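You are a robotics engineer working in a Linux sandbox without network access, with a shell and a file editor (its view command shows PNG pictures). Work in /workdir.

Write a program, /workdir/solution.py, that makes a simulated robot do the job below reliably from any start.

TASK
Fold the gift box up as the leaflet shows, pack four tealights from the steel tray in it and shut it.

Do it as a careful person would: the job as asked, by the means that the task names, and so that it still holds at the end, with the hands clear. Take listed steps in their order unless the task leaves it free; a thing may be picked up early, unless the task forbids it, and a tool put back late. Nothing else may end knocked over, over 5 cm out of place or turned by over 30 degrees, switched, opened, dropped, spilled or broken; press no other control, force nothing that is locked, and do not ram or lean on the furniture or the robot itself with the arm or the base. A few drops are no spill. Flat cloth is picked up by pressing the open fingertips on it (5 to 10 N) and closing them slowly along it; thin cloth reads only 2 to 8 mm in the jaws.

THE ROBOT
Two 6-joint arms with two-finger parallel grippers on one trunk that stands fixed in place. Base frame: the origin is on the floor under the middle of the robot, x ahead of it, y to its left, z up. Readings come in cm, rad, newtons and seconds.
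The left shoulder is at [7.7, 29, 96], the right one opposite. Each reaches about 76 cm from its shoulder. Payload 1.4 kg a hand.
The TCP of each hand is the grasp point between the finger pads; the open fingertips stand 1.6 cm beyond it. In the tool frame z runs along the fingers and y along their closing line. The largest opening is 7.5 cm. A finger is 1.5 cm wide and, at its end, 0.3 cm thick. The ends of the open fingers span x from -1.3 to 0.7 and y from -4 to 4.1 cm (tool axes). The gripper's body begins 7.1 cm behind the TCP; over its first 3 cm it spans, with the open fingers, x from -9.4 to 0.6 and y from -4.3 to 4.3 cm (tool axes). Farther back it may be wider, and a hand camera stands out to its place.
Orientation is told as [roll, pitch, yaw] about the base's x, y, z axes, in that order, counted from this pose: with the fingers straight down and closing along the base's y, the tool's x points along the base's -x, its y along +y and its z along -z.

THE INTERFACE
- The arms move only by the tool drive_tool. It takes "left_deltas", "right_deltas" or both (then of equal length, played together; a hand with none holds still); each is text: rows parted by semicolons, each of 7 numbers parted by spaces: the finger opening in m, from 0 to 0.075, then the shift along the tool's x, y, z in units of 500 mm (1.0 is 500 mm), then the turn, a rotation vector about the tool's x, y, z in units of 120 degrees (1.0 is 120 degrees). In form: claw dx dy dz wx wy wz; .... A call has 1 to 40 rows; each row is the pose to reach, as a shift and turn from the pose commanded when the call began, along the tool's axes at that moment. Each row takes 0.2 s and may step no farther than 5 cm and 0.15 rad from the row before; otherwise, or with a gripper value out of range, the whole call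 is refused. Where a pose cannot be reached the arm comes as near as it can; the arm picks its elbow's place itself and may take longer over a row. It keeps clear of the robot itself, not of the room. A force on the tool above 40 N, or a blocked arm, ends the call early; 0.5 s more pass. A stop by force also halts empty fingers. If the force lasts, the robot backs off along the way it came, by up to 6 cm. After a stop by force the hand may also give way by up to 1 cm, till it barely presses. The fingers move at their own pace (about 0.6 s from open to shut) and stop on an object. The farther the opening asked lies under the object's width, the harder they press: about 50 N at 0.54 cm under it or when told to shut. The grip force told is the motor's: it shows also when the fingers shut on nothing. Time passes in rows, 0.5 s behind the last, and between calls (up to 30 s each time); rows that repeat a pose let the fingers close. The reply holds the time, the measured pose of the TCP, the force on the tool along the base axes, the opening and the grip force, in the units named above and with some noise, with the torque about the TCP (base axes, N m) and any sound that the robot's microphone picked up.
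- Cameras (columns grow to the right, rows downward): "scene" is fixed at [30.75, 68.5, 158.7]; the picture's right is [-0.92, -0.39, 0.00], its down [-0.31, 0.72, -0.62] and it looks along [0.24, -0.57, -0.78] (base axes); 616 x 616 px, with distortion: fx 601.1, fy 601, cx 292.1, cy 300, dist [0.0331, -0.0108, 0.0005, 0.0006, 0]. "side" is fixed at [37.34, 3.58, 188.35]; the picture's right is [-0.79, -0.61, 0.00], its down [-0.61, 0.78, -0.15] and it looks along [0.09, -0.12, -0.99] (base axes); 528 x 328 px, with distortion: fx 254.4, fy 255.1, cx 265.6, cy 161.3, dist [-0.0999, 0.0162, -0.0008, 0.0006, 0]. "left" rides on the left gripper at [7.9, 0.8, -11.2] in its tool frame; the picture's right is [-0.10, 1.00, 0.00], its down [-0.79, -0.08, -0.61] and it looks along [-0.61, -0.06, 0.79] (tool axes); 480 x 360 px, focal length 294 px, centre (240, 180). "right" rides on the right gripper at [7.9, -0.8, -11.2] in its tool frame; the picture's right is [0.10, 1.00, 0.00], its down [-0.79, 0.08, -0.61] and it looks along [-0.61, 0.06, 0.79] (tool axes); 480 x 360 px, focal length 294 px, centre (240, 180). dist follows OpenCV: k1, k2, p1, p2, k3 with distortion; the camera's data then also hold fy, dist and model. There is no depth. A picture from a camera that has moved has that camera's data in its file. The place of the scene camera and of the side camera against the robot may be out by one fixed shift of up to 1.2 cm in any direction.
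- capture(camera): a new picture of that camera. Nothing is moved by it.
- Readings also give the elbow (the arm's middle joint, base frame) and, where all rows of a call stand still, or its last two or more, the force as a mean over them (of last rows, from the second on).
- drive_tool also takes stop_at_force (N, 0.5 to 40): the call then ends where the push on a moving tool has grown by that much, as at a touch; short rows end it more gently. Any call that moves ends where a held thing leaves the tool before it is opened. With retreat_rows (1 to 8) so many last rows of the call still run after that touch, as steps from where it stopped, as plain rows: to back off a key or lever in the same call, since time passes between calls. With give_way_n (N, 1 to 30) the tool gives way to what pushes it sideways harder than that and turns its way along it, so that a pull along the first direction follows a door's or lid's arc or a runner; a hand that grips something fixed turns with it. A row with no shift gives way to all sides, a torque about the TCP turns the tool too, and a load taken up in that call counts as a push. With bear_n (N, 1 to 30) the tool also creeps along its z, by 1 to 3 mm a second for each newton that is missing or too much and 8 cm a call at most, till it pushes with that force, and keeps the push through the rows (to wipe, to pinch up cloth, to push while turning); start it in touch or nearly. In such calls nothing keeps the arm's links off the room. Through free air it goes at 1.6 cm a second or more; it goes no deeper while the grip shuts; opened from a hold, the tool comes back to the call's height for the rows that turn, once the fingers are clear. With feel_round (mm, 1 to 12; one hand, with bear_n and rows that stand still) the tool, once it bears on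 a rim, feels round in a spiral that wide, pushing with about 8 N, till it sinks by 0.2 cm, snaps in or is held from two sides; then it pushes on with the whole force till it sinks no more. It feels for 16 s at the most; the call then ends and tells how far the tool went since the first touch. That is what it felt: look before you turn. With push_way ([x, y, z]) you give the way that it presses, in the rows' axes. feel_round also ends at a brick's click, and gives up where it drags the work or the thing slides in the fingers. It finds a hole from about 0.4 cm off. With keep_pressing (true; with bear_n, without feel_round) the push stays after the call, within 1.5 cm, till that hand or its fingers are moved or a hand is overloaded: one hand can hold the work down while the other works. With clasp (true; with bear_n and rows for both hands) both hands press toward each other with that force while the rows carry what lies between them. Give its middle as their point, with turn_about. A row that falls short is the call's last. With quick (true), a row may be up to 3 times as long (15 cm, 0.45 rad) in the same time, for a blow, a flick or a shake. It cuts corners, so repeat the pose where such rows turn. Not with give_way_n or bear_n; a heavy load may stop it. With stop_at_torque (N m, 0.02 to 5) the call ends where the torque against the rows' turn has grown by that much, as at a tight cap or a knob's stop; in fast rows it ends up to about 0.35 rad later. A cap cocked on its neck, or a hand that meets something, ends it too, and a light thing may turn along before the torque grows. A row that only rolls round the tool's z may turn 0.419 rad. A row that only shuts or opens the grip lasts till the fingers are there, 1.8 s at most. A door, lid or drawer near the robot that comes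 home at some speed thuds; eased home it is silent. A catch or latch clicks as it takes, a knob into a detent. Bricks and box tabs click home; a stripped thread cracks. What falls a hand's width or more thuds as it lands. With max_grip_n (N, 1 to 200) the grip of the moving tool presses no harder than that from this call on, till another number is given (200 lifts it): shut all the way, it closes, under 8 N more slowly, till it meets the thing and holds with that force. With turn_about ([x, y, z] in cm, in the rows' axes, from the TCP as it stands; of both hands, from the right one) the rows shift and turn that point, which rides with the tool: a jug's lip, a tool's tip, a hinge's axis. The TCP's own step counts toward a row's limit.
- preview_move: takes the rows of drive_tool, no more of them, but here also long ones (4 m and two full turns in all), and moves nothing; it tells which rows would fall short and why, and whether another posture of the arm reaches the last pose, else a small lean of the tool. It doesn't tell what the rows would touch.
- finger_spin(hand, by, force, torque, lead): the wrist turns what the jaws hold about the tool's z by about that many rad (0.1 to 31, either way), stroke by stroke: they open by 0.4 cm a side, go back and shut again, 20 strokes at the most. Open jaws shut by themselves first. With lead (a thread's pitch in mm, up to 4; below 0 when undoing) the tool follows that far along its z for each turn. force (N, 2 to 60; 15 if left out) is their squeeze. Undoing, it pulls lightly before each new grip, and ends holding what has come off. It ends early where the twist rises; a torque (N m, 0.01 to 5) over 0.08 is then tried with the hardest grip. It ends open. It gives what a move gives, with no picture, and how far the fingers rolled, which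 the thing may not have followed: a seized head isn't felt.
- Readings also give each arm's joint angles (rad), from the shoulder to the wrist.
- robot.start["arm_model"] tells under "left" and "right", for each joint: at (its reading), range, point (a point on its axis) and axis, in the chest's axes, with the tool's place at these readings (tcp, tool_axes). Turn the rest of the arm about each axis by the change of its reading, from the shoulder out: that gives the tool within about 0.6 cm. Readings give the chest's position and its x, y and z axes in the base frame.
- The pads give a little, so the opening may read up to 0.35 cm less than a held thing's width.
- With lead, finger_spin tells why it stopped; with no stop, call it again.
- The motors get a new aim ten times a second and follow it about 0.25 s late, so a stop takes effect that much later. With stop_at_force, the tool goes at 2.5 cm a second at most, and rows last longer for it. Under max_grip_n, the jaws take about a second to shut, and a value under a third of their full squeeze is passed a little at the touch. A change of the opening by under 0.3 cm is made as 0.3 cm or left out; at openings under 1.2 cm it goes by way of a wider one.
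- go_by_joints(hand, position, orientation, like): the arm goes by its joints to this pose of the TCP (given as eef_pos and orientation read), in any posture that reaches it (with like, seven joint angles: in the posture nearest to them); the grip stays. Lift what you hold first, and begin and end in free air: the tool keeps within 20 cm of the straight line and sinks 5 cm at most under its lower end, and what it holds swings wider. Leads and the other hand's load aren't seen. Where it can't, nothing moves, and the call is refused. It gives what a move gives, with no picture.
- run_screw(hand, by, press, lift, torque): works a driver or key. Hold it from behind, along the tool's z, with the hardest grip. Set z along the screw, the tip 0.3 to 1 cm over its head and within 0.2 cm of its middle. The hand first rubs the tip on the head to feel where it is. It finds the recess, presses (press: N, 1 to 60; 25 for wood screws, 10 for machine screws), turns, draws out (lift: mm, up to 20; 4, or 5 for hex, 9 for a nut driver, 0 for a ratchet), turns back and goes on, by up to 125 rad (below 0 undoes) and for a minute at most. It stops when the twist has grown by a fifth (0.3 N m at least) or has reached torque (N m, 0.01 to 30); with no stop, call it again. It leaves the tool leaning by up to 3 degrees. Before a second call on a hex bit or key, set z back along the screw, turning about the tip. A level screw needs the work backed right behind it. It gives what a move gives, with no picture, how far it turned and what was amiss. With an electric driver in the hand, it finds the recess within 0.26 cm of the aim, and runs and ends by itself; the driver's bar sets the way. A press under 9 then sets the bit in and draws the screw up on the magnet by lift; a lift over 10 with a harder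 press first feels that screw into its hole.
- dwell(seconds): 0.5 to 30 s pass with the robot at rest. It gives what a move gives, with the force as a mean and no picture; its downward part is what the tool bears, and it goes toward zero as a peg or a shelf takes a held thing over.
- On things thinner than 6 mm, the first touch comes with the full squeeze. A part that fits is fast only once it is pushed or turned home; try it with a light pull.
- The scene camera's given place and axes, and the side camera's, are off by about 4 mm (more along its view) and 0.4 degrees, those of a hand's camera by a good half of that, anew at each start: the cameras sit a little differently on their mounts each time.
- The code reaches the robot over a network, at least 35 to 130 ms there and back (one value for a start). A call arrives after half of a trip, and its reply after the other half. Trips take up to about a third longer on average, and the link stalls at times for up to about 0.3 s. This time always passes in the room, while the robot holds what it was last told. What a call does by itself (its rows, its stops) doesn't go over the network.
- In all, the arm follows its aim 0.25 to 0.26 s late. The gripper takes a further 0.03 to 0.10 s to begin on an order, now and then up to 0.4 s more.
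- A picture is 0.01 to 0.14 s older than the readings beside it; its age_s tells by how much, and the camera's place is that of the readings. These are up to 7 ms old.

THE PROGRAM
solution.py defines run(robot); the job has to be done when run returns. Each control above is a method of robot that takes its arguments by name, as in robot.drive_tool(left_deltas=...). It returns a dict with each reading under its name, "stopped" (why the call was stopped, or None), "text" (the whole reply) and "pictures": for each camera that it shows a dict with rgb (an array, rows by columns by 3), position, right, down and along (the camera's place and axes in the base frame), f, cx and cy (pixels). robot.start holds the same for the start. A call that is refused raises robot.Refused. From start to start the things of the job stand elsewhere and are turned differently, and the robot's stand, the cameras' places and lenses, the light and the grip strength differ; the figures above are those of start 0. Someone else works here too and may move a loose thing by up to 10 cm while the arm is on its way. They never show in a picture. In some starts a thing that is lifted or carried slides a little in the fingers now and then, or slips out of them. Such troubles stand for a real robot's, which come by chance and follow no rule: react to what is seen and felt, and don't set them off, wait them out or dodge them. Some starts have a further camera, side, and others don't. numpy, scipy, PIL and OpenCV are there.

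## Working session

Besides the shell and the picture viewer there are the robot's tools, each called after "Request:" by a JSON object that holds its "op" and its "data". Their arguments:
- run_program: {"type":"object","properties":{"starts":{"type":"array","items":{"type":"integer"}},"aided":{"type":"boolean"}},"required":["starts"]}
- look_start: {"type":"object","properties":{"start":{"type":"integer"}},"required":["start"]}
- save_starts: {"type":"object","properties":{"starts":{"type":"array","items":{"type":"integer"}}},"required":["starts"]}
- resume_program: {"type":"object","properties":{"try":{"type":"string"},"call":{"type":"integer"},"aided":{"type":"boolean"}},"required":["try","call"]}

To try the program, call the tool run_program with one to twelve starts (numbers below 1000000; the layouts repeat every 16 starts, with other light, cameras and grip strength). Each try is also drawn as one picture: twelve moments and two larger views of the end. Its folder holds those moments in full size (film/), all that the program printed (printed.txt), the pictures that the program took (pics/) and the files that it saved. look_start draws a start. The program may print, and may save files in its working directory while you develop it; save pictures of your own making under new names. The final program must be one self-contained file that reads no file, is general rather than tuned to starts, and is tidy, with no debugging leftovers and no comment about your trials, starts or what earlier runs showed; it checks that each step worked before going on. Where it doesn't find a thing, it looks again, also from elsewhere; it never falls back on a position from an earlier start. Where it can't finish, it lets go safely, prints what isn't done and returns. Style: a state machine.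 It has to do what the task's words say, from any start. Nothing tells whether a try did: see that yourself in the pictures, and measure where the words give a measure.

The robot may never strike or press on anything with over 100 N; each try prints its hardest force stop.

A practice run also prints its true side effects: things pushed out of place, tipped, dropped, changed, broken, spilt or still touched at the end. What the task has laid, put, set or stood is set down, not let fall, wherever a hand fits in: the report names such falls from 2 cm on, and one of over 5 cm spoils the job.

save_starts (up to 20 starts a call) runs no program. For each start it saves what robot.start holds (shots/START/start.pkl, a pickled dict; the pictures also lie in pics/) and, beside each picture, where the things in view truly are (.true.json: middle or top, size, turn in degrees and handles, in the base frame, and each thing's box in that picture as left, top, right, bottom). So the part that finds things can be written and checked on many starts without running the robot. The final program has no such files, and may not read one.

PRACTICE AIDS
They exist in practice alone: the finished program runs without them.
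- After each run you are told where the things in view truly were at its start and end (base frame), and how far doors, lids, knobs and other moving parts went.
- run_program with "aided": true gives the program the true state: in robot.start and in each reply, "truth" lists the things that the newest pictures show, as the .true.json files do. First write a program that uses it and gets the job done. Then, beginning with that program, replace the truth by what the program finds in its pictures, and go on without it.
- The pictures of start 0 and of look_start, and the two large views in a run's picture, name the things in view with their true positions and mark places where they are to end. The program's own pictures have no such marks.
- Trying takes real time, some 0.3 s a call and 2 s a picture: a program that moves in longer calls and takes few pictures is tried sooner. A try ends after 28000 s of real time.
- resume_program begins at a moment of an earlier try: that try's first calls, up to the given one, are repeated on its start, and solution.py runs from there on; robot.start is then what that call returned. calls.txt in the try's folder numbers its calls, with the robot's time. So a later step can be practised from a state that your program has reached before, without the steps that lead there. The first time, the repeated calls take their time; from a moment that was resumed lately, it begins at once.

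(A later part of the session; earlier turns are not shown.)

```bash
cd /workdir && cat src/f_folding.py
```

```text
# ---------------------------------------------------------------- deeds of the hands

PRESS = 19  # with which the inner finger holds the card down


def side_of(name):
    """Of a hinge, along the box's x; of a hand, along the robot's y."""
    return 1 if name.endswith(("+", "left")) else -1


def raised(stop, height, speed=2.5):
    return Stop(shift(z=height) @ stop.tip, stop.gap, speed=speed)


def backed_off(stop, distance, speed=2.5):
    return Stop(stop.tip @ shift(z=-distance), stop.gap, speed=speed)


def clearance(spheres, others):
    distances = np.linalg.norm(spheres[0][:, None] - others[0], axis=2)
    return (distances - spheres[1][:, None] - others[1]).min()


class Hands(Body):
    """What the hands can do to the card, the tray and the tealights."""

    def __init__(self, robot):
        super().__init__(robot)
        self.parked, self.holding = set(), set()
        self.work_place = self.tray = self.tray_home = self.taken_from = None

    # -- getting about

    def look(self, hand, *viewpoints):
        """Bring the belief up to date with the hand's camera, from where it is and from further
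        viewpoints: card that is seen edge on leaves much in doubt. Returns the last picture."""
        if self.arms[hand].astray:
            with suppress(self.robot.Refused):
                self.swing(hand, self.arms[hand].aimed_tip)
        self.belief.loosen(1.5, *HINGES)
        self.belief.expect_shift(0.3, 0.7)
        views = [self.view(hand)]
        for stop in viewpoints:
            self.move(hand, stop)
            views.append(self.view(hand))
        if not self.belief.see(*views):
            raise Lost("the box is not where it was")
        if self.work_place is not None and not self.box_is_at(self.work_place, 6):
            raise Failed("the box has left its place")
        return views[-1]

    def box_is_at(self, place, tolerance):
        distance, angle = apart(self.belief.box, place)
        return distance < tolerance and np.degrees(angle) < 3 * tolerance

    def rise(self, hand):
        arm = self.arms[hand]
        tops = [apply(m, PANELS[name].corners)[:, 2].max() for name, m in self.belief.poses().items()]
        lack = max(self.belief.table + 11, max(tops) + 4) - arm.aimed_tip[2, 3]
        self.holding.discard(hand)
        if lack > 1:
            self.move(hand, Stop(arm.aimed_tip), Stop(shift(z=lack) @ arm.aimed_tip))

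    def park(self, hand):
        if hand not in self.parked:
            self.rise(hand)
            aside = 42 if hand == "left" else -35
            self.swing(hand, pose(attitude(0), (30, aside, self.belief.table + 24)))
            self.parked.add(hand)

    def approach(self, hand, tip, gap=None):
        """Bring a hand over its work; the other one makes way, unless it holds the box."""
        for other in set(HANDS) - {hand} - self.holding:
            self.park(other)
        self.rise(hand)
        self.parked.discard(hand)
        here = self.arms[hand].aimed_tip
        if self.holding and abs(here[0, 3] - tip[0, 3]) > 7:  # round the other hand
            self.swing(hand, self.arms[hand].reaching((here + tip)[:3, 3] / 2 + (0, 8 * side_of(hand), 2), 0))
        self.swing(hand, tip)
        if gap is not None:
            self.move(hand, Stop(tip, gap), max_grip_n=200)

    def let_go(self, hand):
        arm = self.arms[hand]
        if hand not in self.parked:
            arm.extra, arm.gap = np.zeros(6), arm.opening
            self.move(hand, Stop(arm.tip, min(7.5, arm.opening + 2), speed=1))
            self.rise(hand)

    # -- raising a panel with one hand

    def nick(self, cut, length, angle):
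        """Start a crease in a panel that lies nearly flat. With one finger in the crease and one on the
        table, the hand closes until the panel is a strut between them; then it tilts and takes it along."""
        arm, lifted = cut.arm, min(1, max(0, angle) / 6)
        first, last = 3.15 - length - 0.5 * lifted, 0.22 - length / 2

        def level(opening, z=-0.3, press=15, speed=0.5):
            middle = np.interp(opening, (length, length + 1.2), (last, first))
            return cut.stop((middle - 3.75, z), 3.5, OUTER, 7.5, (0, -press), speed, opening, 0)

        def tilted(tilt, less):
            return cut.stop(foot, -tilt, INNER, gap, (0, -PRESS), 0.5, gap - less)

        self.move(arm.hand, level(7.5, 1 + 1.7 * lifted, 0, 2))
        self.settle(arm.hand, 0.2)
        with suppress(Stopped):  # the edge may snap off the finger with a jolt
            self.move(arm.hand, level(7.5, press=0, speed=0.8), *map(level, np.linspace(7.5, length, 12)),
                      level(length), max_grip_n=35)
            foot, gap = cut.where(INNER), arm.opening
            most = next((tilt for tilt in range(44, 30, -2) if arm.posture(tilted(tilt, 0).tip)[1] < 0.1), 30)
            self.move(arm.hand, tilted(-2, 0.35), tilted(4, 0.35), tilted(12, 0.7), tilted(most, 0.7))
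            if arm.squeeze > 3:
                self.wait(3)
        self.release(cut)

    def release(self, cut):
        """Open, so that the panel springs back, and draw the hand out."""
        arm, foot, lean = cut.arm, cut.where(INNER), cut.lean
        arm.gap = arm.opening
        free = cut.stop(foot + (0, 0.6), max(lean, -15), INNER, 7, speed=1)
        self.move(arm.hand, cut.stop(foot, lean, INNER, arm.gap, (0, -6), 1),
                  cut.stop(foot, lean, INNER, 7, (0, -4), 0.6), free, backed_off(free, 5),
                  cut.lookout(INNER), max_grip_n=200)

    def scoop(self, cut, length, angle, end, seconds):
        """The outer finger takes a raised edge, the inner one climbs the panel's face as they
        close, until the panel stands between them. The hand then turns it on to `end`."""
        arm, depth = cut.arm, length * sin(angle)

        def forked(fold, off=0.0, press=None, speed=0.3):
            gap = min(length * cos(fold) + 0.3, (depth * cos(fold) + CARD) / sin(fold)) + 1.6 * off
            press = np.interp(fold, (25, 60), (16, 5)) if press is None else press
            return cut.stop(on_panels([fold], [length]) - (off, depth), 0, OUTER, min(gap, 7.5), (0, -press),
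                            speed, min(gap, 7.5) - 0.3 * (fold > angle), 0)

        def gripped(fold, gap=0.0, speed=0.6):
            return cut.stop(on_panels([fold], [length - depth], 0), 90 - fold, gap=gap, force=(0, -3), speed=speed)

        self.move(arm.hand, raised(forked(angle, 1.1, 0), depth + 1, 2))
        self.settle(arm.hand)
        folds = [fold for fold in (13, 16, 20, 24, 28, 33, 40, 50, 62, 75) if fold > angle + 1]
        self.move(arm.hand, raised(forked(angle, 1.1, 0), -0.4, 0.8), forked(angle, 1.1, 8, 1),
                  forked(angle, 0.2, 8), forked(angle), *[forked(fold) for fold in folds if fold < 40],
                  max_grip_n=45)
        if arm.squeeze > 3 or angle > 25:
            self.move(arm.hand, *[forked(fold) for fold in folds if fold >= 40], gripped(90, speed=0.3))
            end = next((fold for fold in range(end, 105, -5) if arm.posture(gripped(fold + 3).tip)[1] < 0.1), 105)
            way = np.linspace(90, end, 4)
            with suppress(Stopped):  # the ears may bar the last of the way
                self.move(arm.hand, *[gripped(fold) for fold in way])
            self.wait(seconds)
            self.move(arm.hand, *[gripped(fold, speed=1) for fold in way[-2::-1]])
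        arm.gap = arm.opening
        free = Stop(arm.tip, 7, speed=1)
        self.move(arm.hand, raised(free, 0.3, 1), raised(free, 6), cut.lookout(INNER), max_grip_n=200)

    def flatten(self, cut, length, angle, seconds):
        """Lay a standing panel over on the card, so that it springs back to about upright."""
        hand, inside = cut.arm.hand, min(4.8, 6.6 - length * cos(angle))
        self.move(hand, cut.stop((inside, length * sin(angle) + 1.3), 0, INNER, 7.5, speed=2))
        self.settle(hand)
        self.move(hand, cut.stop((inside, -0.4), 0, INNER, 7.5, speed=0.8),
                  cut.stop((inside, -0.4), 0, INNER, 7.5, (0, -10), 1, share=0.5))
        foot = cut.where(INNER)
        start = foot[0] + length * cos(angle - 5)
        stops = [cut.stop(foot, -tilt, INNER, gap, (push, -PRESS - push / 4), 0.6) for tilt, gap, push in zip(
            (5, 19, 32, 34, 34), np.linspace(start, 1.5, 5), (0, 0, 2, 6, 8))]
        with suppress(Stopped):
            self.move(hand, cut.stop(foot, 0, INNER, 7.5, (0, -PRESS), 1), *stops, max_grip_n=25)
        self.wait(seconds)
        self.release(cut)

    def fold_up(self, cut, length, enough, end=140, seconds=4):
        """Fold a panel, round after round, until it stays at `enough`.
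        Card springs back, so it is turned as far as `end` and held there for some `seconds`."""
        hand, hinge, belief, flattened, scooped = cut.arm.hand, cut.hinge, self.belief, 0, False
        ears = [name for name in HINGES if PANELS[name].parent == hinge]
        for attempt in range(8):
            if self.keep_place(2.2) or not attempt:
                self.approach(hand, cut.stop((2, 14)).tip, 7.5)
                self.look(hand)
                self.move(hand, cut.lookout(INNER))
                self.look(hand, cut.lookout(OUTER))
            angle = belief.angles[hinge]
            if angle >= enough or flattened >= 2 and angle > enough - 8:
                return
            if angle < (25 if scooped else 14):
                belief.expect_fold(hinge, angle + 14, angle)
                self.nick(cut, length, angle)
                scooped = False
            elif angle < 54:
                belief.expect_fold(hinge, 0.5 * end, angle)
                self.scoop(cut, length, angle, end, seconds)
                scooped = True
            else:
                belief.expect_fold(hinge, 89, angle)
                for ear in ears:  # they meet the floor and are bent back
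                    belief.expect_angle(ear, belief.angles[ear] - 16, 12)
                self.flatten(cut, length, angle, 15 if ears else 4)
                flattened += 1
            self.look(hand, cut.lookout(OUTER))
            if belief.angles[hinge] >= enough:
                return
        raise Failed(f"the {hinge} does not stay up")

    def wall_section(self, arm, hinge):
        return Section(arm, hinge, -5.5, [(2, 0)])

    def right_wall(self, hand, hinge):
        """Push a side wall that has sagged outward back past the upright."""
        cut = self.wall_section(self.arms[hand], hinge)
        edge = -WALL * cos(min(90, self.belief.angles[hinge]))

        def stop(x, z, speed=2.5):
            return cut.stop((x, z), 0, OUTER, 4, speed=speed)

        self.approach(hand, stop(edge - 1.5, 11).tip, 4)
        self.belief.expect_angle(hinge, 85, 6)
        self.belief.expect_shift(0.6, 2)
        self.move(hand, stop(edge - 1.5, 7), stop(edge - 1.5, 3.2), stop(edge - 0.5, 3.2))
        self.trace(hand, [stop(-0.2, 3.2, 1)], [stop(0.5, 3.2, 1)])
        self.wait(5)
        self.move(hand, stop(-1.7, 3.2, 1), stop(-1.7, 10))
        self.look(hand, cut.stop((-4, 10)))

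    # -- moving and holding the box

    def keep_place(self, tolerance):
        """Bring the box back to where it is worked on, if it has strayed. Returns whether it had."""
        place = self.work_place
        if place is None:
            return False
        # Nearer, the chest is in the way; farther, the arms hardly reach.
        within = min(place[0, 3] - 1, 39) < self.belief.box[0, 3] < max(place[0, 3] + 1, 41)
        if within and self.box_is_at(place, tolerance):
            return False
        self.work_place = None
        try:
            self.carry(place)
        finally:
            self.work_place = place
        if not self.box_is_at(place, 3):
            raise Failed("the box has not come to its place")
        return True

    def carry(self, goal):
        """Take the box by a standing side wall and slide it to a place."""
        belief = self.belief
        for holder in list(self.holding):
            self.let_go(holder)

        def cost(cut):
            there = goal @ inverse(belief.box) @ cut.stop((0, 1.8)).tip
            return cut.awkwardness + cut.arm.awkwardness(there) + 0.05 * abs(cut.along - 2)

        standing = [hinge for hinge in SIDES if belief.angles[hinge] > 50] or [max(SIDES, key=belief.angles.get)]
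        cut = min((Section(arm, hinge, along, [(0, 0)])
                   for arm, hinge, along in product(self.arms.values(), standing, (-4, 0, 4))), key=cost)
        hand, arm = cut.arm.hand, cut.arm
        self.approach(hand, cut.stop((0, 10)).tip, 4)
        self.look(hand)
        fold = belief.angles[cut.hinge]
        grasp = cut.stop(on_panels([fold], [1.7], 0), gap=4 + 4 * abs(cos(fold)), speed=1.5)
        self.move(hand, raised(grasp, 7), raised(grasp, 4), grasp)
        self.settle(hand)
        self.grip(hand, 0, 40)
        if arm.opening > 0.8:
            raise Failed("the side wall is not between the fingers")
        held, end = inverse(arm.tip) @ belief.box, Stop(goal @ inverse(belief.box) @ grasp.tip, 0)
        try:
            self.move(hand, raised(Stop(grasp.tip), 0.3), raised(end, 0.3, 1.5), end, through=False)
            self.settle(hand)
        finally:
            belief.expect_box(arm.tip @ held, 1.0, 4)
            belief.loosen(3, cut.hinge)
        self.move(hand, Stop(end.tip, grasp.gap), Stop(end.tip), raised(Stop(end.tip), 9))
        self.look(hand)

    def hold_floor(self, hand, busy):
        """Stand shut fingers on the floor, leaning away from the other hand's `busy` poses."""
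        arm, belief = self.arms[hand], self.belief
        other = next(a for a in self.arms.values() if a is not arm)
        taken = [np.concatenate(part) for part in zip(
            *[belief.arm_spheres(other.hand, other.posture(tip)[0]) for tip in busy])]
        card = np.vstack([apply(m, PANELS[name].samples) for name, m in belief.poses().items()])
        card = card[card[:, 2] > belief.table + 1]
        choices = []
        for x, roll, toward, lean in product((-3, 0, 3), (-90, -45, 0, 45, 90), range(-60, 61, 30), (20, 35)):
            point = apply(belief.box, (x, 6, 0.2))
            tip = pose(attitude(arm.bearing(point) + roll, lean, toward - roll), point)
            q, shortfall = arm.posture(tip)
            centres, radii = belief.arm_spheres(hand, q)
            room = min(clearance((centres[1:], radii[1:]), (card, 0)),
                       (centres[3:, 2] - radii[3:]).min() - belief.table)
            choices.append((min(clearance((centres, radii), taken), 4) + 2 * min(room, 1.5)
                            - 5 * shortfall - 0.02 * lean - 0.005 * abs(roll), inverse(belief.box) @ tip))
        grasp = max(choices, key=lambda choice: choice[0])[1]
        self.approach(hand, shift(z=11) @ belief.box @ grasp, 0)
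        self.look(hand)
        tip = belief.box @ grasp
        self.move(hand, Stop(shift(z=8) @ tip), Stop(shift(z=2) @ tip), Stop(tip, speed=1))
        self.holding.add(hand)

    def bear_down(self, hand):
        """Press where the hand stands, unless it does; any stop takes the press away."""
        if not self.arms[hand].force.any():
            self.move(hand, Stop(self.arms[hand].aimed_tip, force=(0, 0, -22)))

    def hold_front(self, hand, outward=0.0):
        """Take the rolled front wall between the fingers, by so much farther out than its middle."""
        cut = Section(self.arms[hand], "front", outward * self.belief.box[0, 0])
        self.approach(hand, Section(self.arms[hand], "front").stop((0.33, 10)).tip, 4)
        self.look(hand)
        self.move(hand, cut.stop((0.33, 8), gap=4), cut.stop((0.33, 1.5), gap=4))
        self.settle(hand)
        grasp = cut.stop((0.33, 1.5))
        self.move(hand, grasp, grasp, cut.stop((0.33, 1.5), force=(0, -5)), max_grip_n=30)
        self.belief.expect_shift(0.3, 1.5)
        self.holding.add(hand)

    # -- the ears

    def ear_stop(self, arm, hinge, fold, off=0.0):
        """A fingertip low on an ear's outer face, where the side wall bears the push best."""
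        belief, side, end = self.belief, side_of(hinge), -1 if "front" in hinge else 1
        ear = panel_poses(belief.box, {**belief.angles, hinge: fold})[hinge]
        length = np.ptp(PANELS[hinge].corners[:, 1])
        point = apply(ear, (side * (HALF_WIDTH + 1), end * (EAR_CREASE + 0.7 * length), -off))
        point[2] = belief.table + 1.2
        outward, away, bearing = azimuth(-ear[:3, 2]), azimuth(end * belief.box[:3, 1]), arm.bearing(point)
        wanted = wrap(away - bearing) + (wrap(outward - away) if fold > 90 else 0)
        yaw = bearing + np.clip(wanted, -108, 108)
        lean = np.interp(fold, (110, 135), (0, 22)) * sin(min(90, 1.5 * abs(bearing + wanted - yaw)))
        finger = np.sign(side * belief.box[:3, 0] @ attitude(away)[:, 1])
        tip = pose(attitude(yaw, lean, outward + 180 - yaw), point) @ shift(-0.7, -2 * finger)
        lowest = apply(tip, list(product((-1.3, 0.7), (-2.3, 2.3), (0,))))[:, 2].min()
        return raised(Stop(tip, 4), max(0, belief.table + 0.7 - lowest), 1.5)  # clear of the floor's slots

    def over_end(self, hand, hinge):
        """A viewpoint that shows one end of the box from aslant."""
        point = apply(self.belief.box, (0, -9 if "front" in hinge else 9, 2))
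        return Stop(self.arms[hand].viewpoint(point, 27), speed=4)

    def fold_ear(self, hand, hinge, enough):
        """Sweep an ear inward, far past its place, until it stays at `enough`."""
        arm, belief = self.arms[hand], self.belief

        def stop(fold, off=0.0):
            return self.ear_stop(arm, hinge, fold, off)

        self.approach(hand, raised(stop(belief.angles[hinge], 1.5), 10).tip, 4)
        belief.expect_fold(hinge, belief.angles[hinge], -30)
        self.look(hand)
        for end in (155, 162, 166):
            angle = belief.angles[hinge]
            if angle >= enough:
                return
            belief.expect_fold(hinge, 85, angle)
            belief.loosen(6, PANELS[hinge].parent)
            self.move(hand, raised(stop(angle, 1.5), 8), raised(stop(angle, 1.5), 5), stop(angle, 1.5))
            self.settle(hand)
            folds = [fold for fold in (15, 40, 65, 90, 112, 134, end) if fold > angle + 5]
            self.trace(hand, *[[stop(fold - 10), stop(fold)] for fold in folds], [stop(end)])
            self.wait(8)
            self.move(hand, stop(end - 20), stop(115), stop(95), raised(stop(95), 9))
            self.look(hand, self.over_end(hand, hinge))
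        if belief.angles[hinge] < enough:
            raise Failed(f"the {hinge} does not stay in")

    # -- the double front wall

    # Pairs of the front wall's angle and the roll over its rim, as the three creases share them
    # when the inner wall is pushed from below and from above.
    SWEEP_WAY = ((15, 4), (35, 7), (55, 10), (72, 12), (86, 14), (90, 20), (90, 30), (90, 45), (88, 62), (86, 80),
                 (85, 100))
    TUCK_WAY = ((62, 28), (74, 38), (78, 55), (79, 75), (81, 95), (83, 113), (85, 130))

    def front_angles(self):
        angles = self.belief.angles
        return angles["front"], angles["rim"] + angles["inner"]

    def expect_front(self, *pairs):
        self.belief.guesses = [{"front": front, "rim": 0.5 * roll, "inner": 0.5 * roll} for front, roll in pairs]
        self.belief.loosen(5, "front ear+", "front ear-", *SIDES)
        self.belief.expect_shift(0.4, 1.5)

    def lift_front(self, hand, push, slant):
        """Press a fingertip against the inner wall's end, take it up along and let it down gently, which
        leaves it just off the table. Wedge the finger under it and bend the front wall's crease."""
        cut, level = Section(self.arms[hand], "front"), 0
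        self.approach(hand, cut.stop((-6, 11)).tip, 7.5)
        self.look(hand)

        def at_end(fold, lean, force, off=0.0, speed=1.0):
            point = on_panels([fold], [WALL + RIM + INNER_WALL + off]) + (0, level)
            return cut.stop(point, lean, OUTER, 7.5, force, speed)

        def slide_in(lean):
            return [at_end(0, lean, (1, -10), speed=0.6), *[at_end(0, lean, (push, -9))] * 2,
                    *[at_end(0, lean, (push, -2))] * 3]

        self.expect_front((14, 2), (0, 0), (5, 2), (22, 5))
        self.move(hand, raised(at_end(0, 3, (0, 0), 1.2), 2.5, 2))
        self.settle(hand)
        self.move(hand, at_end(0, 3, (0, -5), 1.2), *[at_end(0, 3, (0, -13), 1.2)] * 2)
        level = cut.where(OUTER)[1]
        self.move(hand, *slide_in(3), *[at_end(fold, 3 + fold / 3, (push, -1.5)) for fold in (8, 16, 22, 22)])
        self.wait(3)
        self.move(hand, *[at_end(fold, 10, (force, -1.5), speed=0.5) for fold, force in ((14, 5), (7, 3), (3, 2))],
                  *[at_end(3, 10, (2, -1.5))] * 2, at_end(3, 10, (0, 0), 1.2), at_end(3, slant, (0, 0), 1.2))
        self.move(hand, *[at_end(0, slant, (0, -12), 1.2)] * 2, *slide_in(slant), *[
            at_end(fold, lean, (push, -1.5)) for fold, lean in zip((8, 13, 15), np.linspace(slant, 57, 4)[1:])])
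        self.move(hand, *[self.sweep_stop(cut, *pair) for pair in self.SWEEP_WAY[:2]])
        self.wait(2)
        self.move(hand, self.sweep_stop(cut, *self.SWEEP_WAY[0]), cut.stop((-12, 3), 45, OUTER, 7.5, speed=1.5),
                  cut.stop((-11.5, 10), 18, OUTER, 7.5))
        self.look(hand, cut.stop((-12, 9)))

    def sweep_stop(self, cut, front, roll):
        lean = np.interp(front + roll, (150, 200), (55, 30))
        push = np.interp(front + roll, (84, 100, 110, 160), (1.5, 4, 7.5, 5)) * heading(front + 0.7 * roll + 90)
        along = np.interp(front + roll, (84, 104), (3.4, 2.7))
        return cut.stop(on_inner_wall(front, roll, along), lean, OUTER, 7.5, push, 1.5)

    def sweep_front(self, hand):
        """Slide a finger under the inner wall's end and sweep the whole front up and over."""
        cut = Section(self.arms[hand], "front")
        self.approach(hand, cut.stop((-6, 11)).tip, 7.5)
        self.look(hand)

        def under(x, z, force=(0, 0), speed=1.0):
            return cut.stop((x, z), 55, OUTER, 7.5, force, speed)

        front = self.front_angles()[0]
        self.expect_front((55, 45), (55, 15), (front, 0), (25, 25), (70, 60), (55, 85))
        self.move(hand, under(-12.5, 5, speed=3), under(-11.5, 1.2, speed=1.5))
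        self.settle(hand)
        self.move(hand, under(-11.5, 0.25, (0, -4)))
        self.trace(hand, [under(-9.5, 0.25, (2, -4))], [under(-8.4, 0.25, (2, -4))], limit=3)
        self.trace(hand, *[[self.sweep_stop(cut, *pair)] for pair in self.SWEEP_WAY], limit=5)
        self.wait(3)
        self.move(hand, cut.stop(on_inner_wall(78, 70, 2.8), 45, OUTER, 7.5, speed=1.5),
                  cut.stop(on_inner_wall(55, 45, 3.5, 2), 45, OUTER, 7.5), cut.stop((-8, 13), gap=7.5))
        self.look(hand, cut.stop((0, 13)))

    def tuck_front(self, hand):
        """Roll the inner wall down with one finger while the other backs the front wall,
        then squeeze the two walls together at their feet, so that the tabs take."""
        cut = Section(self.arms[hand], "front")
        self.approach(hand, cut.stop((-5, 14)).tip, 5)
        self.look(hand)
        start, self.clicks = self.front_angles(), 0

        def astride(front, roll, off=0.2, push=2.0):
            lean = np.interp(roll, (55, 80, 97, 113, 130), (50, 40, 30, 20, 12))
            point, outward = on_inner_wall(front, roll, 3.6, off), heading(front - 90)
            gap = ((point - [0, CARD / 2]) @ outward - CARD / 2) / (outward @ [cos(lean), sin(lean)])
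            gap = np.clip(gap, 4.5 if roll < 95 else 3.3, 7.5)
            return cut.stop(point, lean, INNER, gap, push * heading(min(front + roll + 100, 265)), 1 if push else 2)

        def at_foot(z, gap, force, lean=0, x=-0.1):
            return cut.stop((x, z), lean, OUTER, gap, force, 1)

        self.expect_front((90, 180), (53, 86), (70, 60), (50, 50), (70, 115), start)
        if start[1] > 95:  # it has sprung back, and the inner wall has to clear the ears before it goes down
            self.move(hand, cut.stop((-7, 8), 40, OUTER, 7.5), *[
                cut.stop(on_panels([fold], [3], off), 40, OUTER, 7.5, speed=1.5)
                for fold, off in ((start[0], 2), (start[0], 0), (max(start[0], 72), 0), (90, 0))])
        else:
            self.move(hand, astride(*start, 3, 0), astride(*start, 1, 0))
        self.settle(hand)
        self.trace(hand, *[[astride(*pair)] for pair in self.TUCK_WAY if pair[1] > min(start[1] + 5, 110)],
                   *[[at_foot(z, 3.3, (0, -2), 5, -0.3)] for z in (1.8, 0.9, 0.3, 0.2)], limit=6.5)
        for gap in (2.4, 1.8, 1.3):
            self.move(hand, *[at_foot(0.9, gap, (1, 0))] * 2)
        # In a firm grip the inner wall cannot sink into the slots, so the pads slide down it in a light one.
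        for grip in (7.5, 12, 7.5, 16):
            self.move(hand, at_foot(0.9, 1.4, (0, 0)), *[at_foot(1.5, 1.4, (0, 0))] * 2)
            self.settle(hand, 0.6, 1)
            self.grip(hand, 0, grip)
            with suppress(Stopped):  # the fingers may slip down to the table with a jolt
                self.move(hand, at_foot(1.2, 0, (0, -10)), *[at_foot(0.3, 0, (0, -20))] * 4)
            self.move(hand, *[at_foot(0.3, 0, (0, -3))] * 2, max_grip_n=200)
            if self.clicks >= 2:
                break
        self.move(hand, cut.stop((0.4, 1), gap=3, speed=1.5), cut.stop((0.4, 11), gap=3))
        if self.clicks >= 2:
            self.expect_front((90, 180))
        self.look(hand, cut.stop((-7, 12)))

    def press_front_home(self, hand):
        """Press on top of the rolled wall, harder and harder, until both tabs have clicked."""
        arm, box = self.arms[hand], self.belief.box
        point = apply(box, (0, -8.2, 5.2))
        yaw = min((azimuth(sign * box[:3, 1]) for sign in (1, -1)),
                  key=lambda yaw: abs(wrap(yaw - arm.bearing(point))))

        def over(height, press=0, speed=1.5):
            return Stop(pose(attitude(yaw), point + (0, 0, height)) @ shift(0.3), 0, (0, 0, -press), speed)

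        self.approach(hand, over(7).tip, 0)
        self.expect_front((90, 180), (60, 110))
        self.move(hand, over(1))
        self.settle(hand)
        for press in (6, 12, 16, 20, 24):
            if self.clicks < 2:
                self.move(hand, over(0, press))
        self.move(hand, over(0), over(6))
        self.look(hand, Section(arm, "front").stop((-7, 12)))
```

```bash
cd /workdir && cat src/h_job.py && cat dev.py && cat exp118.py
```

```text
# ---------------------------------------------------------------- the state machine

PLACES = [np.array([x, y, WAX]) for y in (-2.7, 3.5) for x in (-3.1, 3.1)]  # in the box's frame
TEALIGHT = 5.2  # across, with a little room
TRAY_ASIDE = -39.5  # the y at which the tray is clear of the blank
NEAREST, FARTHEST = 38.8, 49  # of the box's x: room between the hand and the chest, and the arms' reach
INSET = 15.3  # of the box from the table's edge, for a finger to stand before a flat panel
UPRIGHT = 86  # on a side wall that leans out farther, the ear stands too high for the rim
VISITS, TROUBLES = 24, 8  # in one state, before the job is given up


def free_place(lights):
    """In the box's frame: the place for one more tealight, and how far it is from the nearest of these."""
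    def room(place):
        return min([np.linalg.norm(light - place) for light in lights] + [TEALIGHT + 0.6])

    def worth(place, nudge):
        return room(place + (*nudge, 0)) - 0.2 * np.linalg.norm(nudge)

    place, nudge = max(product(PLACES, product((0, -0.6, 0.6), repeat=2)), key=lambda pair: worth(*pair))
    return place + (*nudge, 0), room(place + (*nudge, 0))


def left_rim(tray):
    return tray[1, 3] + TRAY_HALF * np.abs(tray[1, :2]).sum()


class Job(Hands):
    """Each state is a method that does what the belief shows to be lacking, and returns the next."""

    def __init__(self, robot):
        super().__init__(robot)
        self.goal = self.front_hand = self.lid_hand = None
        self.place = self.front_stop = None
        self.presses = self.slides = 0
        self.lifted = self.overturned = False
        self.settled = []  # the places in the box where tealights have been stood
        self.wedges = cycle(((7, 18), (7, 8), (7, 42), (9, 25)))

    # -- helpers

    def survey(self, turn):
        """Look over the table with all cameras until two of them agree on the box.
        What the last deed has done to the creases is left for a closer look."""
        belief = self.belief
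        guesses, belief.guesses = belief.guesses, [{}]
        for x, y in ((42, 22), (46, 36), (36, 16)):
            for hand, sign in zip(HANDS, (1, -1)):
                self.rise(hand)
                self.parked.discard(hand)
                self.swing(hand, self.arms[hand].viewpoint(np.array([x, sign * y, belief.table]), 45))
            views = [self.view(name) for name in (*self.fixed_cameras, *HANDS)]
            belief.expect_box(belief.search(views, 36, turn), 1.5, 3)
            if sum(belief.see(view) for view in views) >= 2:
                belief.guesses = guesses
                return views
        belief.guesses = guesses
        raise Lost("the box is not to be seen")

    def recover(self, trouble):
        for hand in HANDS:
            if not self.holds_tealight(hand):
                with suppress(Stopped):
                    self.let_go(hand)
        if clearance(*[self.belief.arm_spheres(hand, arm.joints) for hand, arm in self.arms.items()]) < 5:
            self.move_both({hand: [Stop(shift(y=4 * side_of(hand), z=1) @ arm.aimed_tip)]
                            for hand, arm in self.arms.items()})
        self.belief.expect_shift(0.6, 2)
        if isinstance(trouble, Lost):
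            self.survey(32)
        self.keep_place(3)

    def raise_side(self, hinges, enough=UPRIGHT):
        cut = min((Section(arm, hinge, along) for arm in self.arms.values() for hinge in hinges
                   for along in (-4, 0, 4)), key=lambda cut: cut.awkwardness + 0.05 * abs(cut.along))
        self.fold_up(cut, WALL, enough)

    def work_at(self, place):
        self.work_place = place
        self.keep_place(2.2)

    def goal_beyond(self, x):
        return shift(max(0, min(x, FARTHEST) - self.goal[0, 3])) @ self.goal

    def far_and_near(self, hinges):
        return sorted(hinges, key=lambda hinge: -side_of(hinge) * self.goal[0, 0])

    def hold_for_front(self):
        if self.lid_hand not in self.holding:
            arm = self.arms[self.front_hand]
            cut = Section(arm, "front")
            busy = [self.ear_stop(arm, "front ear" + tag, fold) for tag in "+-" for fold in (0, 90, 150)]
            busy += [cut.stop((0, 1.5)), self.sweep_stop(cut, *self.SWEEP_WAY[-1])]
            busy += [self.wall_section(arm, hinge).stop((2.5, 3.2)) for hinge in SIDES]
            self.hold_floor(self.lid_hand, [stop.tip for stop in busy])
        self.bear_down(self.lid_hand)

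    def right_walls(self):
        for hinge in SIDES:
            if self.belief.angles[hinge] < UPRIGHT + 1:
                self.right_wall(self.front_hand, hinge)

    def tray_is_aside(self):
        """Whether the tray is seen to be clear of the blank; if it is not, it is slid aside."""
        self.locate_tray("right")
        if left_rim(self.tray) < TRAY_ASIDE + TRAY_HALF + 1.5 + 0.5 * self.slides:
            return True
        x, _, z = self.tray[:3, 3]
        square = rz(90 * round(azimuth(self.tray[:, 0]) / 90))
        self.slide_tray("right", pose(square, (np.clip(x, 39, 45), TRAY_ASIDE, z)))
        self.slides += 1
        return False

    def in_box(self, point):
        return np.abs(apply(inverse(self.belief.box), point)[:2]).max() < HALF_LENGTH

    def lights_in_box(self):
        """The upright tealights that show when the right hand looks into the box, in the box's frame."""
        self.approach("right", self.arms["right"].viewpoint(self.belief.box[:3, 3], 35), 7)
        lights = self.tealights(self.look("right"))
        return [apply(inverse(self.belief.box), light) for light in lights if self.in_box(light)]

    def spare_tealight(self):
        """One that is still to be packed, in the tray or wherever it has got to, and whether it is overturned."""
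        arm, box, tray = self.arms["right"], self.belief.box[:3, 3], self.tray[:3, 3]
        for point in (tray, tray + (0, 12, 0), (tray + box) / 2, box - (0, 10, 0), box,
                      tray - (10, 0, 0), tray + (8, 0, 0)):
            self.approach("right", arm.viewpoint(point, 36), 7)
            view = self.view("right")
            for overturned in (False, True):
                lights = [light for light in self.tealights(view, overturned=overturned)
                          if (overturned or not self.in_box(light)) and arm.radius(light) < 62]
                if lights:
                    return min(lights, key=arm.radius), overturned
        raise Failed("no more tealights are to be seen")

    def off_its_place(self, light):
        return min([np.linalg.norm(light - place) for place in self.settled] + [99])

    def lid_is_shut(self):
        back, lid = self.back_angles()
        return back > 80 and back + lid > 173

    # -- states

    def find_things(self):
        belief = self.belief
        self.park("right")
        views = self.survey(180)
        lights = [light for view in views
                  for light in view.find_tealights(belief.camera(view)[0], belief.table + WAX)]
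        self.tray = shift(*np.median(lights, 0)) if lights else shift(belief.box[0, 3], -22, belief.table)
        # The box is worked on between the arms, its lid to one side, no farther out than the blank lay.
        lid_right = belief.box[1, 1] < 0
        self.front_hand, self.lid_hand = HANDS if lid_right else HANDS[::-1]
        ahead = np.concatenate([apply(belief.box, panel.corners)[:, 0] for panel in PANELS.values()])
        belief.edge = ahead.min()
        x = np.clip(min(ahead.min() + 9, ahead.max() - 10.5), 37.7, 41.5)
        self.goal = pose(rz(180 * lid_right), (x, 6 if lid_right else -4.5, belief.table))
        return self.move_tray_aside

    def move_tray_aside(self):
        return self.raise_first_side if self.tray_is_aside() else self.move_tray_aside

    def raise_first_side(self):
        """Far enough to serve as a handle."""
        self.raise_side([hinge for hinge in SIDES if self.belief.angles[hinge] > 8] or SIDES, 55)
        return self.raise_far_side

    def raise_far_side(self):
        hinge = self.far_and_near(SIDES)[0]
        if self.belief.angles[hinge] < UPRIGHT:
            self.work_at(shift(y=22 - self.goal[1, 3]) @ self.goal)
            self.raise_side([hinge])
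        return self.raise_near_side

    def raise_near_side(self):
        hinge = self.far_and_near(SIDES)[1]
        if self.belief.angles[hinge] < 54:
            self.work_at(self.goal_beyond(max(NEAREST, self.belief.edge + INSET)))
            self.raise_side([hinge], 55)
        self.work_at(self.goal_beyond(NEAREST))
        if self.belief.angles[hinge] < UPRIGHT:
            self.raise_side([hinge])
        return self.fold_front_ears

    def fold_front_ears(self):
        self.keep_place(2.2)
        self.hold_for_front()
        for tag in "+-":
            if self.belief.angles["front ear" + tag] < 70:
                self.fold_ear(self.front_hand, "front ear" + tag, 70)
        self.right_walls()
        if min(self.belief.angles["front ear" + tag] for tag in "+-") < 66:
            return self.fold_front_ears
        return self.raise_front_wall

    def raise_front_wall(self):
        front, roll = self.front_angles()
        if front > 35 and roll > 20:
            return self.roll_front_wall
        self.hold_for_front()
        if on_inner_wall(front, roll, INNER_WALL)[1] < 1.0:
            self.lift_front(self.front_hand, *next(self.wedges))
        else:
            self.sweep_front(self.front_hand)
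        return self.raise_front_wall

    def roll_front_wall(self):
        front, roll = self.front_angles()
        rolled = front > 82 and roll > 165
        if rolled and (self.clicks >= 2 or self.presses >= 2):
            return self.fold_back_ears
        self.hold_for_front()
        if rolled:
            self.press_front_home(self.front_hand)
            self.presses += 1
        else:
            self.right_walls()
            self.tuck_front(self.front_hand)
        return self.roll_front_wall

    def fold_back_ears(self):
        self.holding.clear()
        self.work_at(self.goal)
        self.hold_front(self.front_hand)
        for tag in "+-":
            if self.belief.angles["back ear" + tag] < 76:
                self.fold_ear(self.lid_hand, "back ear" + tag, 76)
        self.let_go(self.front_hand)
        return self.raise_wings

    def raise_wings(self):
        for hinge, place in zip(self.far_and_near(WINGS), (self.goal, self.goal_beyond(self.belief.edge + INSET))):
            if self.belief.angles[hinge] < 86:
                self.work_at(place)
                self.fold_up(Section(self.arms[self.lid_hand], hinge, 22.5), WING, 86)
        return self.raise_flap

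    def raise_flap(self):
        if not self.tray_is_aside():
            return self.raise_flap
        end = apply(self.goal, PANELS["flap"].corners)[:, 1].min()
        self.work_at(shift(y=max(0, left_rim(self.tray) + 4.2 - end)) @ self.goal)  # room for a finger
        # Only the spring of this crease keeps the lid shut, so it is not laid over.
        self.fold_up(Section(self.arms[self.lid_hand], "flap", aside=2.5), FLAP, 44, 110, 0.5)
        return self.pick_tealight

    def pick_tealight(self):
        if any(map(self.holds_tealight, HANDS)):
            return self.pack_tealight
        lights = sorted(self.lights_in_box(), key=self.off_its_place)
        self.place, room = free_place(lights)
        if lights and (self.off_its_place(lights[-1]) > 2.5 or len(lights) < 4 and room < TEALIGHT):
            # This one has slipped into the box, and is stood anew.
            self.settled.append(lights[-1])
            light, self.overturned = apply(self.belief.box, lights[-1]), False
            self.place = free_place(lights[:-1])[0]
        elif len(lights) < 4:
            light, self.overturned = self.spare_tealight()
        else:
            return self.raise_lid
        self.take_tealight("right", light, self.overturned)
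        return self.pack_tealight

    def pack_tealight(self):
        if self.overturned and self.holds_tealight("right"):
            self.turn_tealight_over()
        for hand in filter(self.holds_tealight, HANDS):
            self.set_tealight(hand, self.place)
            self.settled.append(self.place)
        return self.pick_tealight

    def raise_lid(self):
        back, lid = self.back_angles()
        if back > 33:
            return self.shut_lid
        if self.lifted and on_lid(back, lid, LID)[1] > 1.5:
            self.lifted = False
            self.front_stop = self.stop_front(self.front_hand)
            self.sweep_lid(self.lid_hand)
        else:
            self.hold_front(self.front_hand, 4)
            if self.back_angles()[0] < 26:
                self.lift_by_wing(self.lid_hand)
            self.let_go(self.front_hand)
            self.lifted = True
        return self.raise_lid

    def shut_lid(self):
        if self.lid_is_shut():
            return self.make_room
        if self.front_hand not in self.holding:
            self.front_stop = self.stop_front(self.front_hand)
            self.approach(self.lid_hand, self.lid_section(self.lid_hand).stop((-21, 22), 15).tip, 7.5)
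            self.look(self.lid_hand)
            return self.raise_lid
        self.close_lid(self.lid_hand, self.front_stop)
        return self.shut_lid

    def make_room(self):
        self.work_place = None
        if self.tray_home is None:
            return self.check
        lack = left_rim(self.tray_home) + 2 + HALF_LENGTH - self.belief.box[1, 3]
        if lack < 0:
            return self.return_tray
        self.push_box("right", lack + 2)
        return self.make_room

    def return_tray(self):
        self.locate_tray("right")
        distance, angle = apart(self.tray, self.tray_home)
        if distance < 2.5 and np.degrees(angle) < 12:
            return self.check
        self.slide_tray("right", self.tray_home)
        return self.return_tray

    def check(self):
        self.expect_back((90, 92), (80, 75), (65, 55), (50, 50))
        self.approach("right", self.arms["right"].viewpoint(self.belief.box[:3, 3], 42), 7.5)
        self.look("right")
        return self.finish if self.lid_is_shut() else self.shut_lid

    def finish(self):
        """Stand down what is still held and take the hands clear."""
        for hand in HANDS:
            with suppress(Failed, self.robot.Refused):
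                if self.holds_tealight(hand):
                    self.carry_tealight(hand, self.taken_from)
                    self.stand_tealight(hand, self.taken_from)
                self.let_go(hand)
        for hand in HANDS:
            with suppress(Failed, self.robot.Refused):
                self.park(hand)


def run(robot):
    job = Job(robot)
    state, trouble, visits, troubles = job.find_things, None, Counter(), Counter()
    while state is not None:
        name = state.__name__.replace("_", " ")
        visits[name] += 1
        if visits[name] > VISITS or troubles[name] > TROUBLES:
            print(f"Not done: {name} and what follows ({trouble or 'it does not hold'}).")
            job.finish()
            return
        try:
            if trouble is not None:
                job.recover(trouble)
            state, trouble = state(), None
        except (Failed, robot.Refused, np.linalg.LinAlgError) as error:
            print(f"Trouble in {name}: {error}")
            trouble = error
            troubles[name] += 1
"""Development wrapper (not part of the solution)."""
import glob, pickle, os, sys, time, traceback
SRC=''.join(open(f).read() for f in sorted(glob.glob('/workdir/src/*.py')))
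START=int(os.getcwd().split('start')[-1]) if 'start' in os.getcwd() else -1
ALL=os.path.abspath('all.py') if START>=0 else '/workdir/v/all.py'
open(ALL,'w').write(SRC)
exec(compile(SRC,ALL,'exec'),globals())
np.set_printoptions(linewidth=220,suppress=True,precision=2)
TRUE={'front wall':'front','wall top':'rim','inner wall':'inner','back wall':'back','lid':'lid','lid flap':'flap','right side':'side+','left side':'side-','right front ear':'front ear+','left front ear':'front ear-','right back ear':'back ear+','left back ear':'back ear-','right lid wing':'wing+','left lid wing':'wing-'}
def short(n): return n.replace('front ear','fe').replace('back ear','be').replace('side','s').replace('wing','w').replace('front','fr').replace('inner','in').replace('back','bk').replace('flap','fl')
def where(k=3):
    st=[f.name for f in traceback.extract_stack() if f.filename==ALL and f.name not in('run','call','play','move','move_both','trace','steps','view')]
    return '/'.join(st[-k:])
class Enough(BaseException): pass
class Spy:
    """Wraps the robot: counts calls, keeps the truth."""
    def __init__(s,robot,n=0):
        s.r=robot; s.start=robot.start; s.Refused=robot.Refused; s.n=n; s.truth={}; s.lights=[]; s.last=robot.start; s.job=None; s.before={}
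        s.trace=open('trace.txt','w',buffering=1); s.note(robot.start); s.picture=None
    def note(s,r):
        if 't' in r: s.last=r
        for t in r.get('truth') or []: s.truth[t['name']]=dict(t,n=s.n)
        if r.get('truth'): s.lights=[t for t in r['truth'] if t['name']=='tealight']
        txt=[l for l in r.get('text','').split('\n') if l.strip() and not l.startswith(('t:','left_','right_','chest','truth')) and 'so far' not in l and 'picture' not in l and 'joints allow' not in l and l.strip()!='taken']
        if txt or r.get('stopped'): print('   [%d] %s !!'%(s.n,where(2)),[t[:170].replace('; the commanded pose is now the measured one','') for t in txt] or r.get('stopped'))
    def __getattr__(s,k):
        def f(**a):
            s.n+=1; r=getattr(s.r,k)(**a); s.note(r)
            if k=='capture': s.picture=r['pictures'][a['camera']]
            elif s.job is not None:
                line='[%d] %.0f %s'%(s.n,s.last['t'],where(2))+('' if k=='drive_tool' else ' '+k[:5]); I=inverse(s.job.belief.box); g=lambda v:','.join('%.1f'%x for x in v)
                line=line.replace('press_down','pd').replace('fold_up/','')
                for h in HANDS:
                    if h+'_deltas' in a or a.get('hand')==h:
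                        arm=s.job.arms[h]; arm.read(r); p=(I@arm.tip)[:3,3]; d=(I@arm.aimed_tip)[:3,3]
                        line+=' %s %s err %s g%.1f N%.0f F%.0f'%(h[0],g(p),g(p-d),arm.opening,arm.squeeze,np.linalg.norm(r[h+'_force']))
                now=s.now(); ch=' '.join('%s=%.0f'%(short(h),v) for h,v in now.items() if abs(v-s.before.get(h,0))>0.9); s.before.update({h:v for h,v in now.items() if abs(v-s.before.get(h,0))>0.9})
                b=s.box(); print(line,'|',ch,*(['|',b] if b!=s.before.get('box') else []),file=s.trace); s.before['box']=b
            return r
        return f
    def now(s): return {TRUE[n[9:]]:t['now'] for n,t in sorted(s.truth.items()) if 'now' in t and n[9:] in TRUE}
    def fresh(s,h): return any(TRUE.get(n[9:])==h and t['n']==s.n for n,t in s.truth.items())
    def box(s):
        b=s.truth.get('gift box'); return '' if not b else '%.1f %.1f %.0f'%(*b['centre'][:2],b['yaw'])+(' tilt %s'%b['tilt'] if b['tilt'] else '')
def draw(belief,view,k=1):
    im=cv2.resize(view.rgb[:,:,::-1],None,fx=k,fy=k,interpolation=cv2.INTER_CUBIC).copy()
    e,idx,_,noise=belief.edge_rows(view)
    if len(idx):
        off,ok=view.find_edges(*e,4); ok&=np.abs(off)<0.6*noise+0.6
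        for a,c,o in zip(e[0],e[2],ok): cv2.circle(im,tuple(((a+.5)*k*8).astype(int)-4),9,[(0,160,0),(255,0,0),(0,255,255),(255,255,0)][c] if o else (0,0,255),-1,cv2.LINE_AA,3)
    return im
def compare(b,now,box,said=None,fresh=lambda h:True):
    out=''
    if box: out='box %.1f %.1f %.0f z%.1f |'%(*(b.x[:2]-box['centre'][:2]),wrap(np.degrees(b.x[2])-box['yaw']),b.table-74)
    for h,a in b.angles.items():
        t=now.get(h); bad=t is not None and fresh(h) and abs(a-t)>(6 if h not in('rim','inner') else 15)
        if (bad or abs(a-(said or {}).get(h,0))>4):
            out+=' %s=%.0f~%.0f'%(short(h),a,b.doubt(h))+('' if t is None else '(%.0f%s)'%(t,'' if fresh(h) else '?'))+'*'*int(bad)
            if said is not None: said[h]=a
    return out
_see,_fit,_view=Belief.see,Belief.fit,Body.view
SAID={}; SPY=None; FITS=[]
def fit(self,view):
    r=_fit(self,view); FITS.append((r[0].sum(),r[1].sum())); return r
def see(self,*views):
    if SPY is None: return _see(self,*views)
    os.makedirs('looks',exist_ok=True); FITS.clear(); spy=SPY; view=views[-1]; n=view.n
    pickle.dump(dict(name=view.name,picture=view.picture,joints=view.joints,gaps=view.gaps,more=[(v.name,v.picture,v.joints,v.gaps) for v in views[:-1]],belief={k:v for k,v in self.__dict__.items()},now=view.now,fresh=view.fresh,box=spy.truth.get('gift box'),where=where(4),lights=spy.lights),open('looks/%03d.pkl'%n,'wb'))
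    t=time.process_time(); ok=_see(self,*views); best=max(FITS,key=lambda f:f[0]-.6*f[1])
    cv2.imwrite('looks/%03d.jpg'%n,np.hstack([draw(self,v) for v in views if v.rgb.shape==view.rgb.shape]))
    print('[%d] %s %s %d/%d x%d%s'%(n,where(2).replace('/look',''),view.name[0:2],*best,len(FITS),'' if ok else ' LOST'),compare(self,view.now,spy.truth.get('gift box'),SAID,lambda h:any(h in v.fresh for v in views)))
    return ok
def view(self,name):
    v=_view(self,name); v.n=SPY.n; v.picture=SPY.picture; v.now=SPY.now(); v.fresh=[h for h in HINGES if SPY.fresh(h)]; return v
Belief.see,Belief.fit,Body.view=see,fit,view
_tray=find_tray
def find_tray(view,camera,near,table):
    m=_tray(view,camera,near,table); t=SPY.truth.get('steel tray') if SPY else None
    if SPY:
        os.makedirs('looks',exist_ok=True); pickle.dump(dict(name=view.name,picture=view.picture,camera=camera,near=near,table=table,tray=t),open('looks/tray%03d.pkl'%view.n,'wb'))
        print('[%d] tray'%SPY.n,None if m is None else '%.1f %.1f %.0f'%(*m[:2,3],azimuth(m[:,0])),'true',t and (t['centre'][:2],t['yaw']))
    return m
_lights=Hands.tealights
def tealights(self,view,height=None,overturned=False):
    L=_lights(self,view,height,overturned); T=[np.array(t['centre']) for t in SPY.lights]
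    os.makedirs('looks',exist_ok=True); pickle.dump(dict(name=view.name,picture=view.picture,camera=self.belief.camera(view)[0],height=height,table=self.belief.table,lights=SPY.lights),open('looks/lights%03d.pkl'%view.n,'wb'))
    print('[%d] %s lights %d/%d'%(SPY.n,where(1),len(L),len(T)),*['%.1f,%.1f'%tuple(min((p-t for t in T),key=lambda d:np.linalg.norm(d[:2]))[:2]) for p in L if T]); return L
Hands.tealights=tealights
def pad(b):
    n=len(b.x)
    if n<72:
        b.x=np.r_[b.x,np.zeros(72-n)]; c=np.eye(72)*1e-4; c[:n,:n]=b.cov; b.cov=c
def checkpoint(job,name):
    r=job.robot; job.robot=None; os.makedirs('cp',exist_ok=True)
    pickle.dump((job,name,r.n,r.truth),open('cp/%03d_%s.pkl'%(r.n,name),'wb')); job.robot=r
def restore(path,robot):
    global SPY
    job,name,n,truth=pickle.load(open(path,'rb')); SPY=job.robot=Spy(robot,n); SPY.truth={**truth,**SPY.truth}; SPY.job=job
    for k,v in Job(SPY).__dict__.items(): job.__dict__.setdefault(k,v)
    pad(job.belief)
    return job,name
def drive(job,state,until=None,troubles=3,limit=2500,repeats=4):
    """The solution's own loop, with a log."""
    spy=job.robot; trouble=None; visits=Counter(); t0=time.time()
    try:
        while state is not None and state.__name__!=until:
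            name=state.__name__; visits[name]+=1
            if visits[name]>repeats+5*('tealight' in name)+9*('raise_front_wall' in name) or spy.last['t']>limit: print('ENOUGH in',name); break
            try:
                if trouble is not None: job.recover(trouble)
                checkpoint(job,name); print('== %s (call %d, t %.0f, real %.0f)'%(name,spy.n,spy.last['t'],time.time()-t0))
                state,trouble=state(),None
            except (Failed,spy.Refused) as e:
                trouble=e; troubles-=1; print('TROUBLE',type(e).__name__,e,'in','/'.join(f.name for f in traceback.extract_tb(e.__traceback__)[1:4]))
                if troubles<0: break
        if state is not None and trouble is None: checkpoint(job,state.__name__)
    except Exception: traceback.print_exc(file=sys.stdout)
    print('END',state and state.__name__,'call',spy.n,'t %.0f real %.0f'%(spy.last['t'],time.time()-t0),' '.join('%s=%.0f'%(short(h),v) for h,v in spy.now().items()),'|',spy.box())
def begin(robot):
    global SPY
    SPY=Spy(robot); job=SPY.job=Job(SPY); return job
if START>=0: sys.stdout=open('log.txt','w',buffering=1)
def at_look(run,n,robot):
    """Resume at call n-1 of a run, where call n was a look."""
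    cps=[p for p in sorted(glob.glob('/workdir/runs/%s/cp/*.pkl'%run),key=lambda p:int(os.path.basename(p).split('_')[0])) if int(os.path.basename(p).split('_')[0])<n]
    job,name=restore(cps[-1],robot); SPY.n=n-1
    look=pickle.load(open('/workdir/runs/%s/looks/%03d.pkl'%(run,n),'rb')); job.belief.__dict__.update(look['belief']); pad(job.belief)
    for h,arm in job.arms.items():
        arm.read(robot.start); arm.recount(); arm.chain=job.belief.chains[h] if hasattr(job.belief,'chains') else arm.chain
    job.parked.discard(look['name'])
    return job,name
import sys; sys.path.insert(0,'/workdir')
import dev; from dev import *
def run(robot):
    job=dev.begin(robot)
    if dev.START<60: return dev.drive(job,job.find_things,until='roll_front_wall',troubles=3,repeats=2)
    dev.drive(job,job.find_things,until='raise_first_side')
    def tell(w): print(w,[(l['centre'],l['tilt']) for l in dev.SPY.lights],[(h,a.opening,a.squeeze) for h,a in job.arms.items()])
    try:
        light,o=job.spare_tealight(); job.take_tealight('right',light,o)
        for k in range(3):
            job.turn_tealight_over(); job.view('left'); tell('passed')
            p=np.array([44,-16,76.]); job.carry_tealight('left',p); job.stand_tealight('left',p)
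            job.approach('right',job.arms['right'].viewpoint(p,36),7); v=job.view('right'); tell('stood')
            for o in (True,False):
                L=[l for l in job.tealights(v,overturned=o) if np.linalg.norm(l-p)<6]
                if L: break
            print(o,L); job.take_tealight('right',L[0],o); tell('taken')
    except Exception: traceback.print_exc(file=sys.stdout)
```

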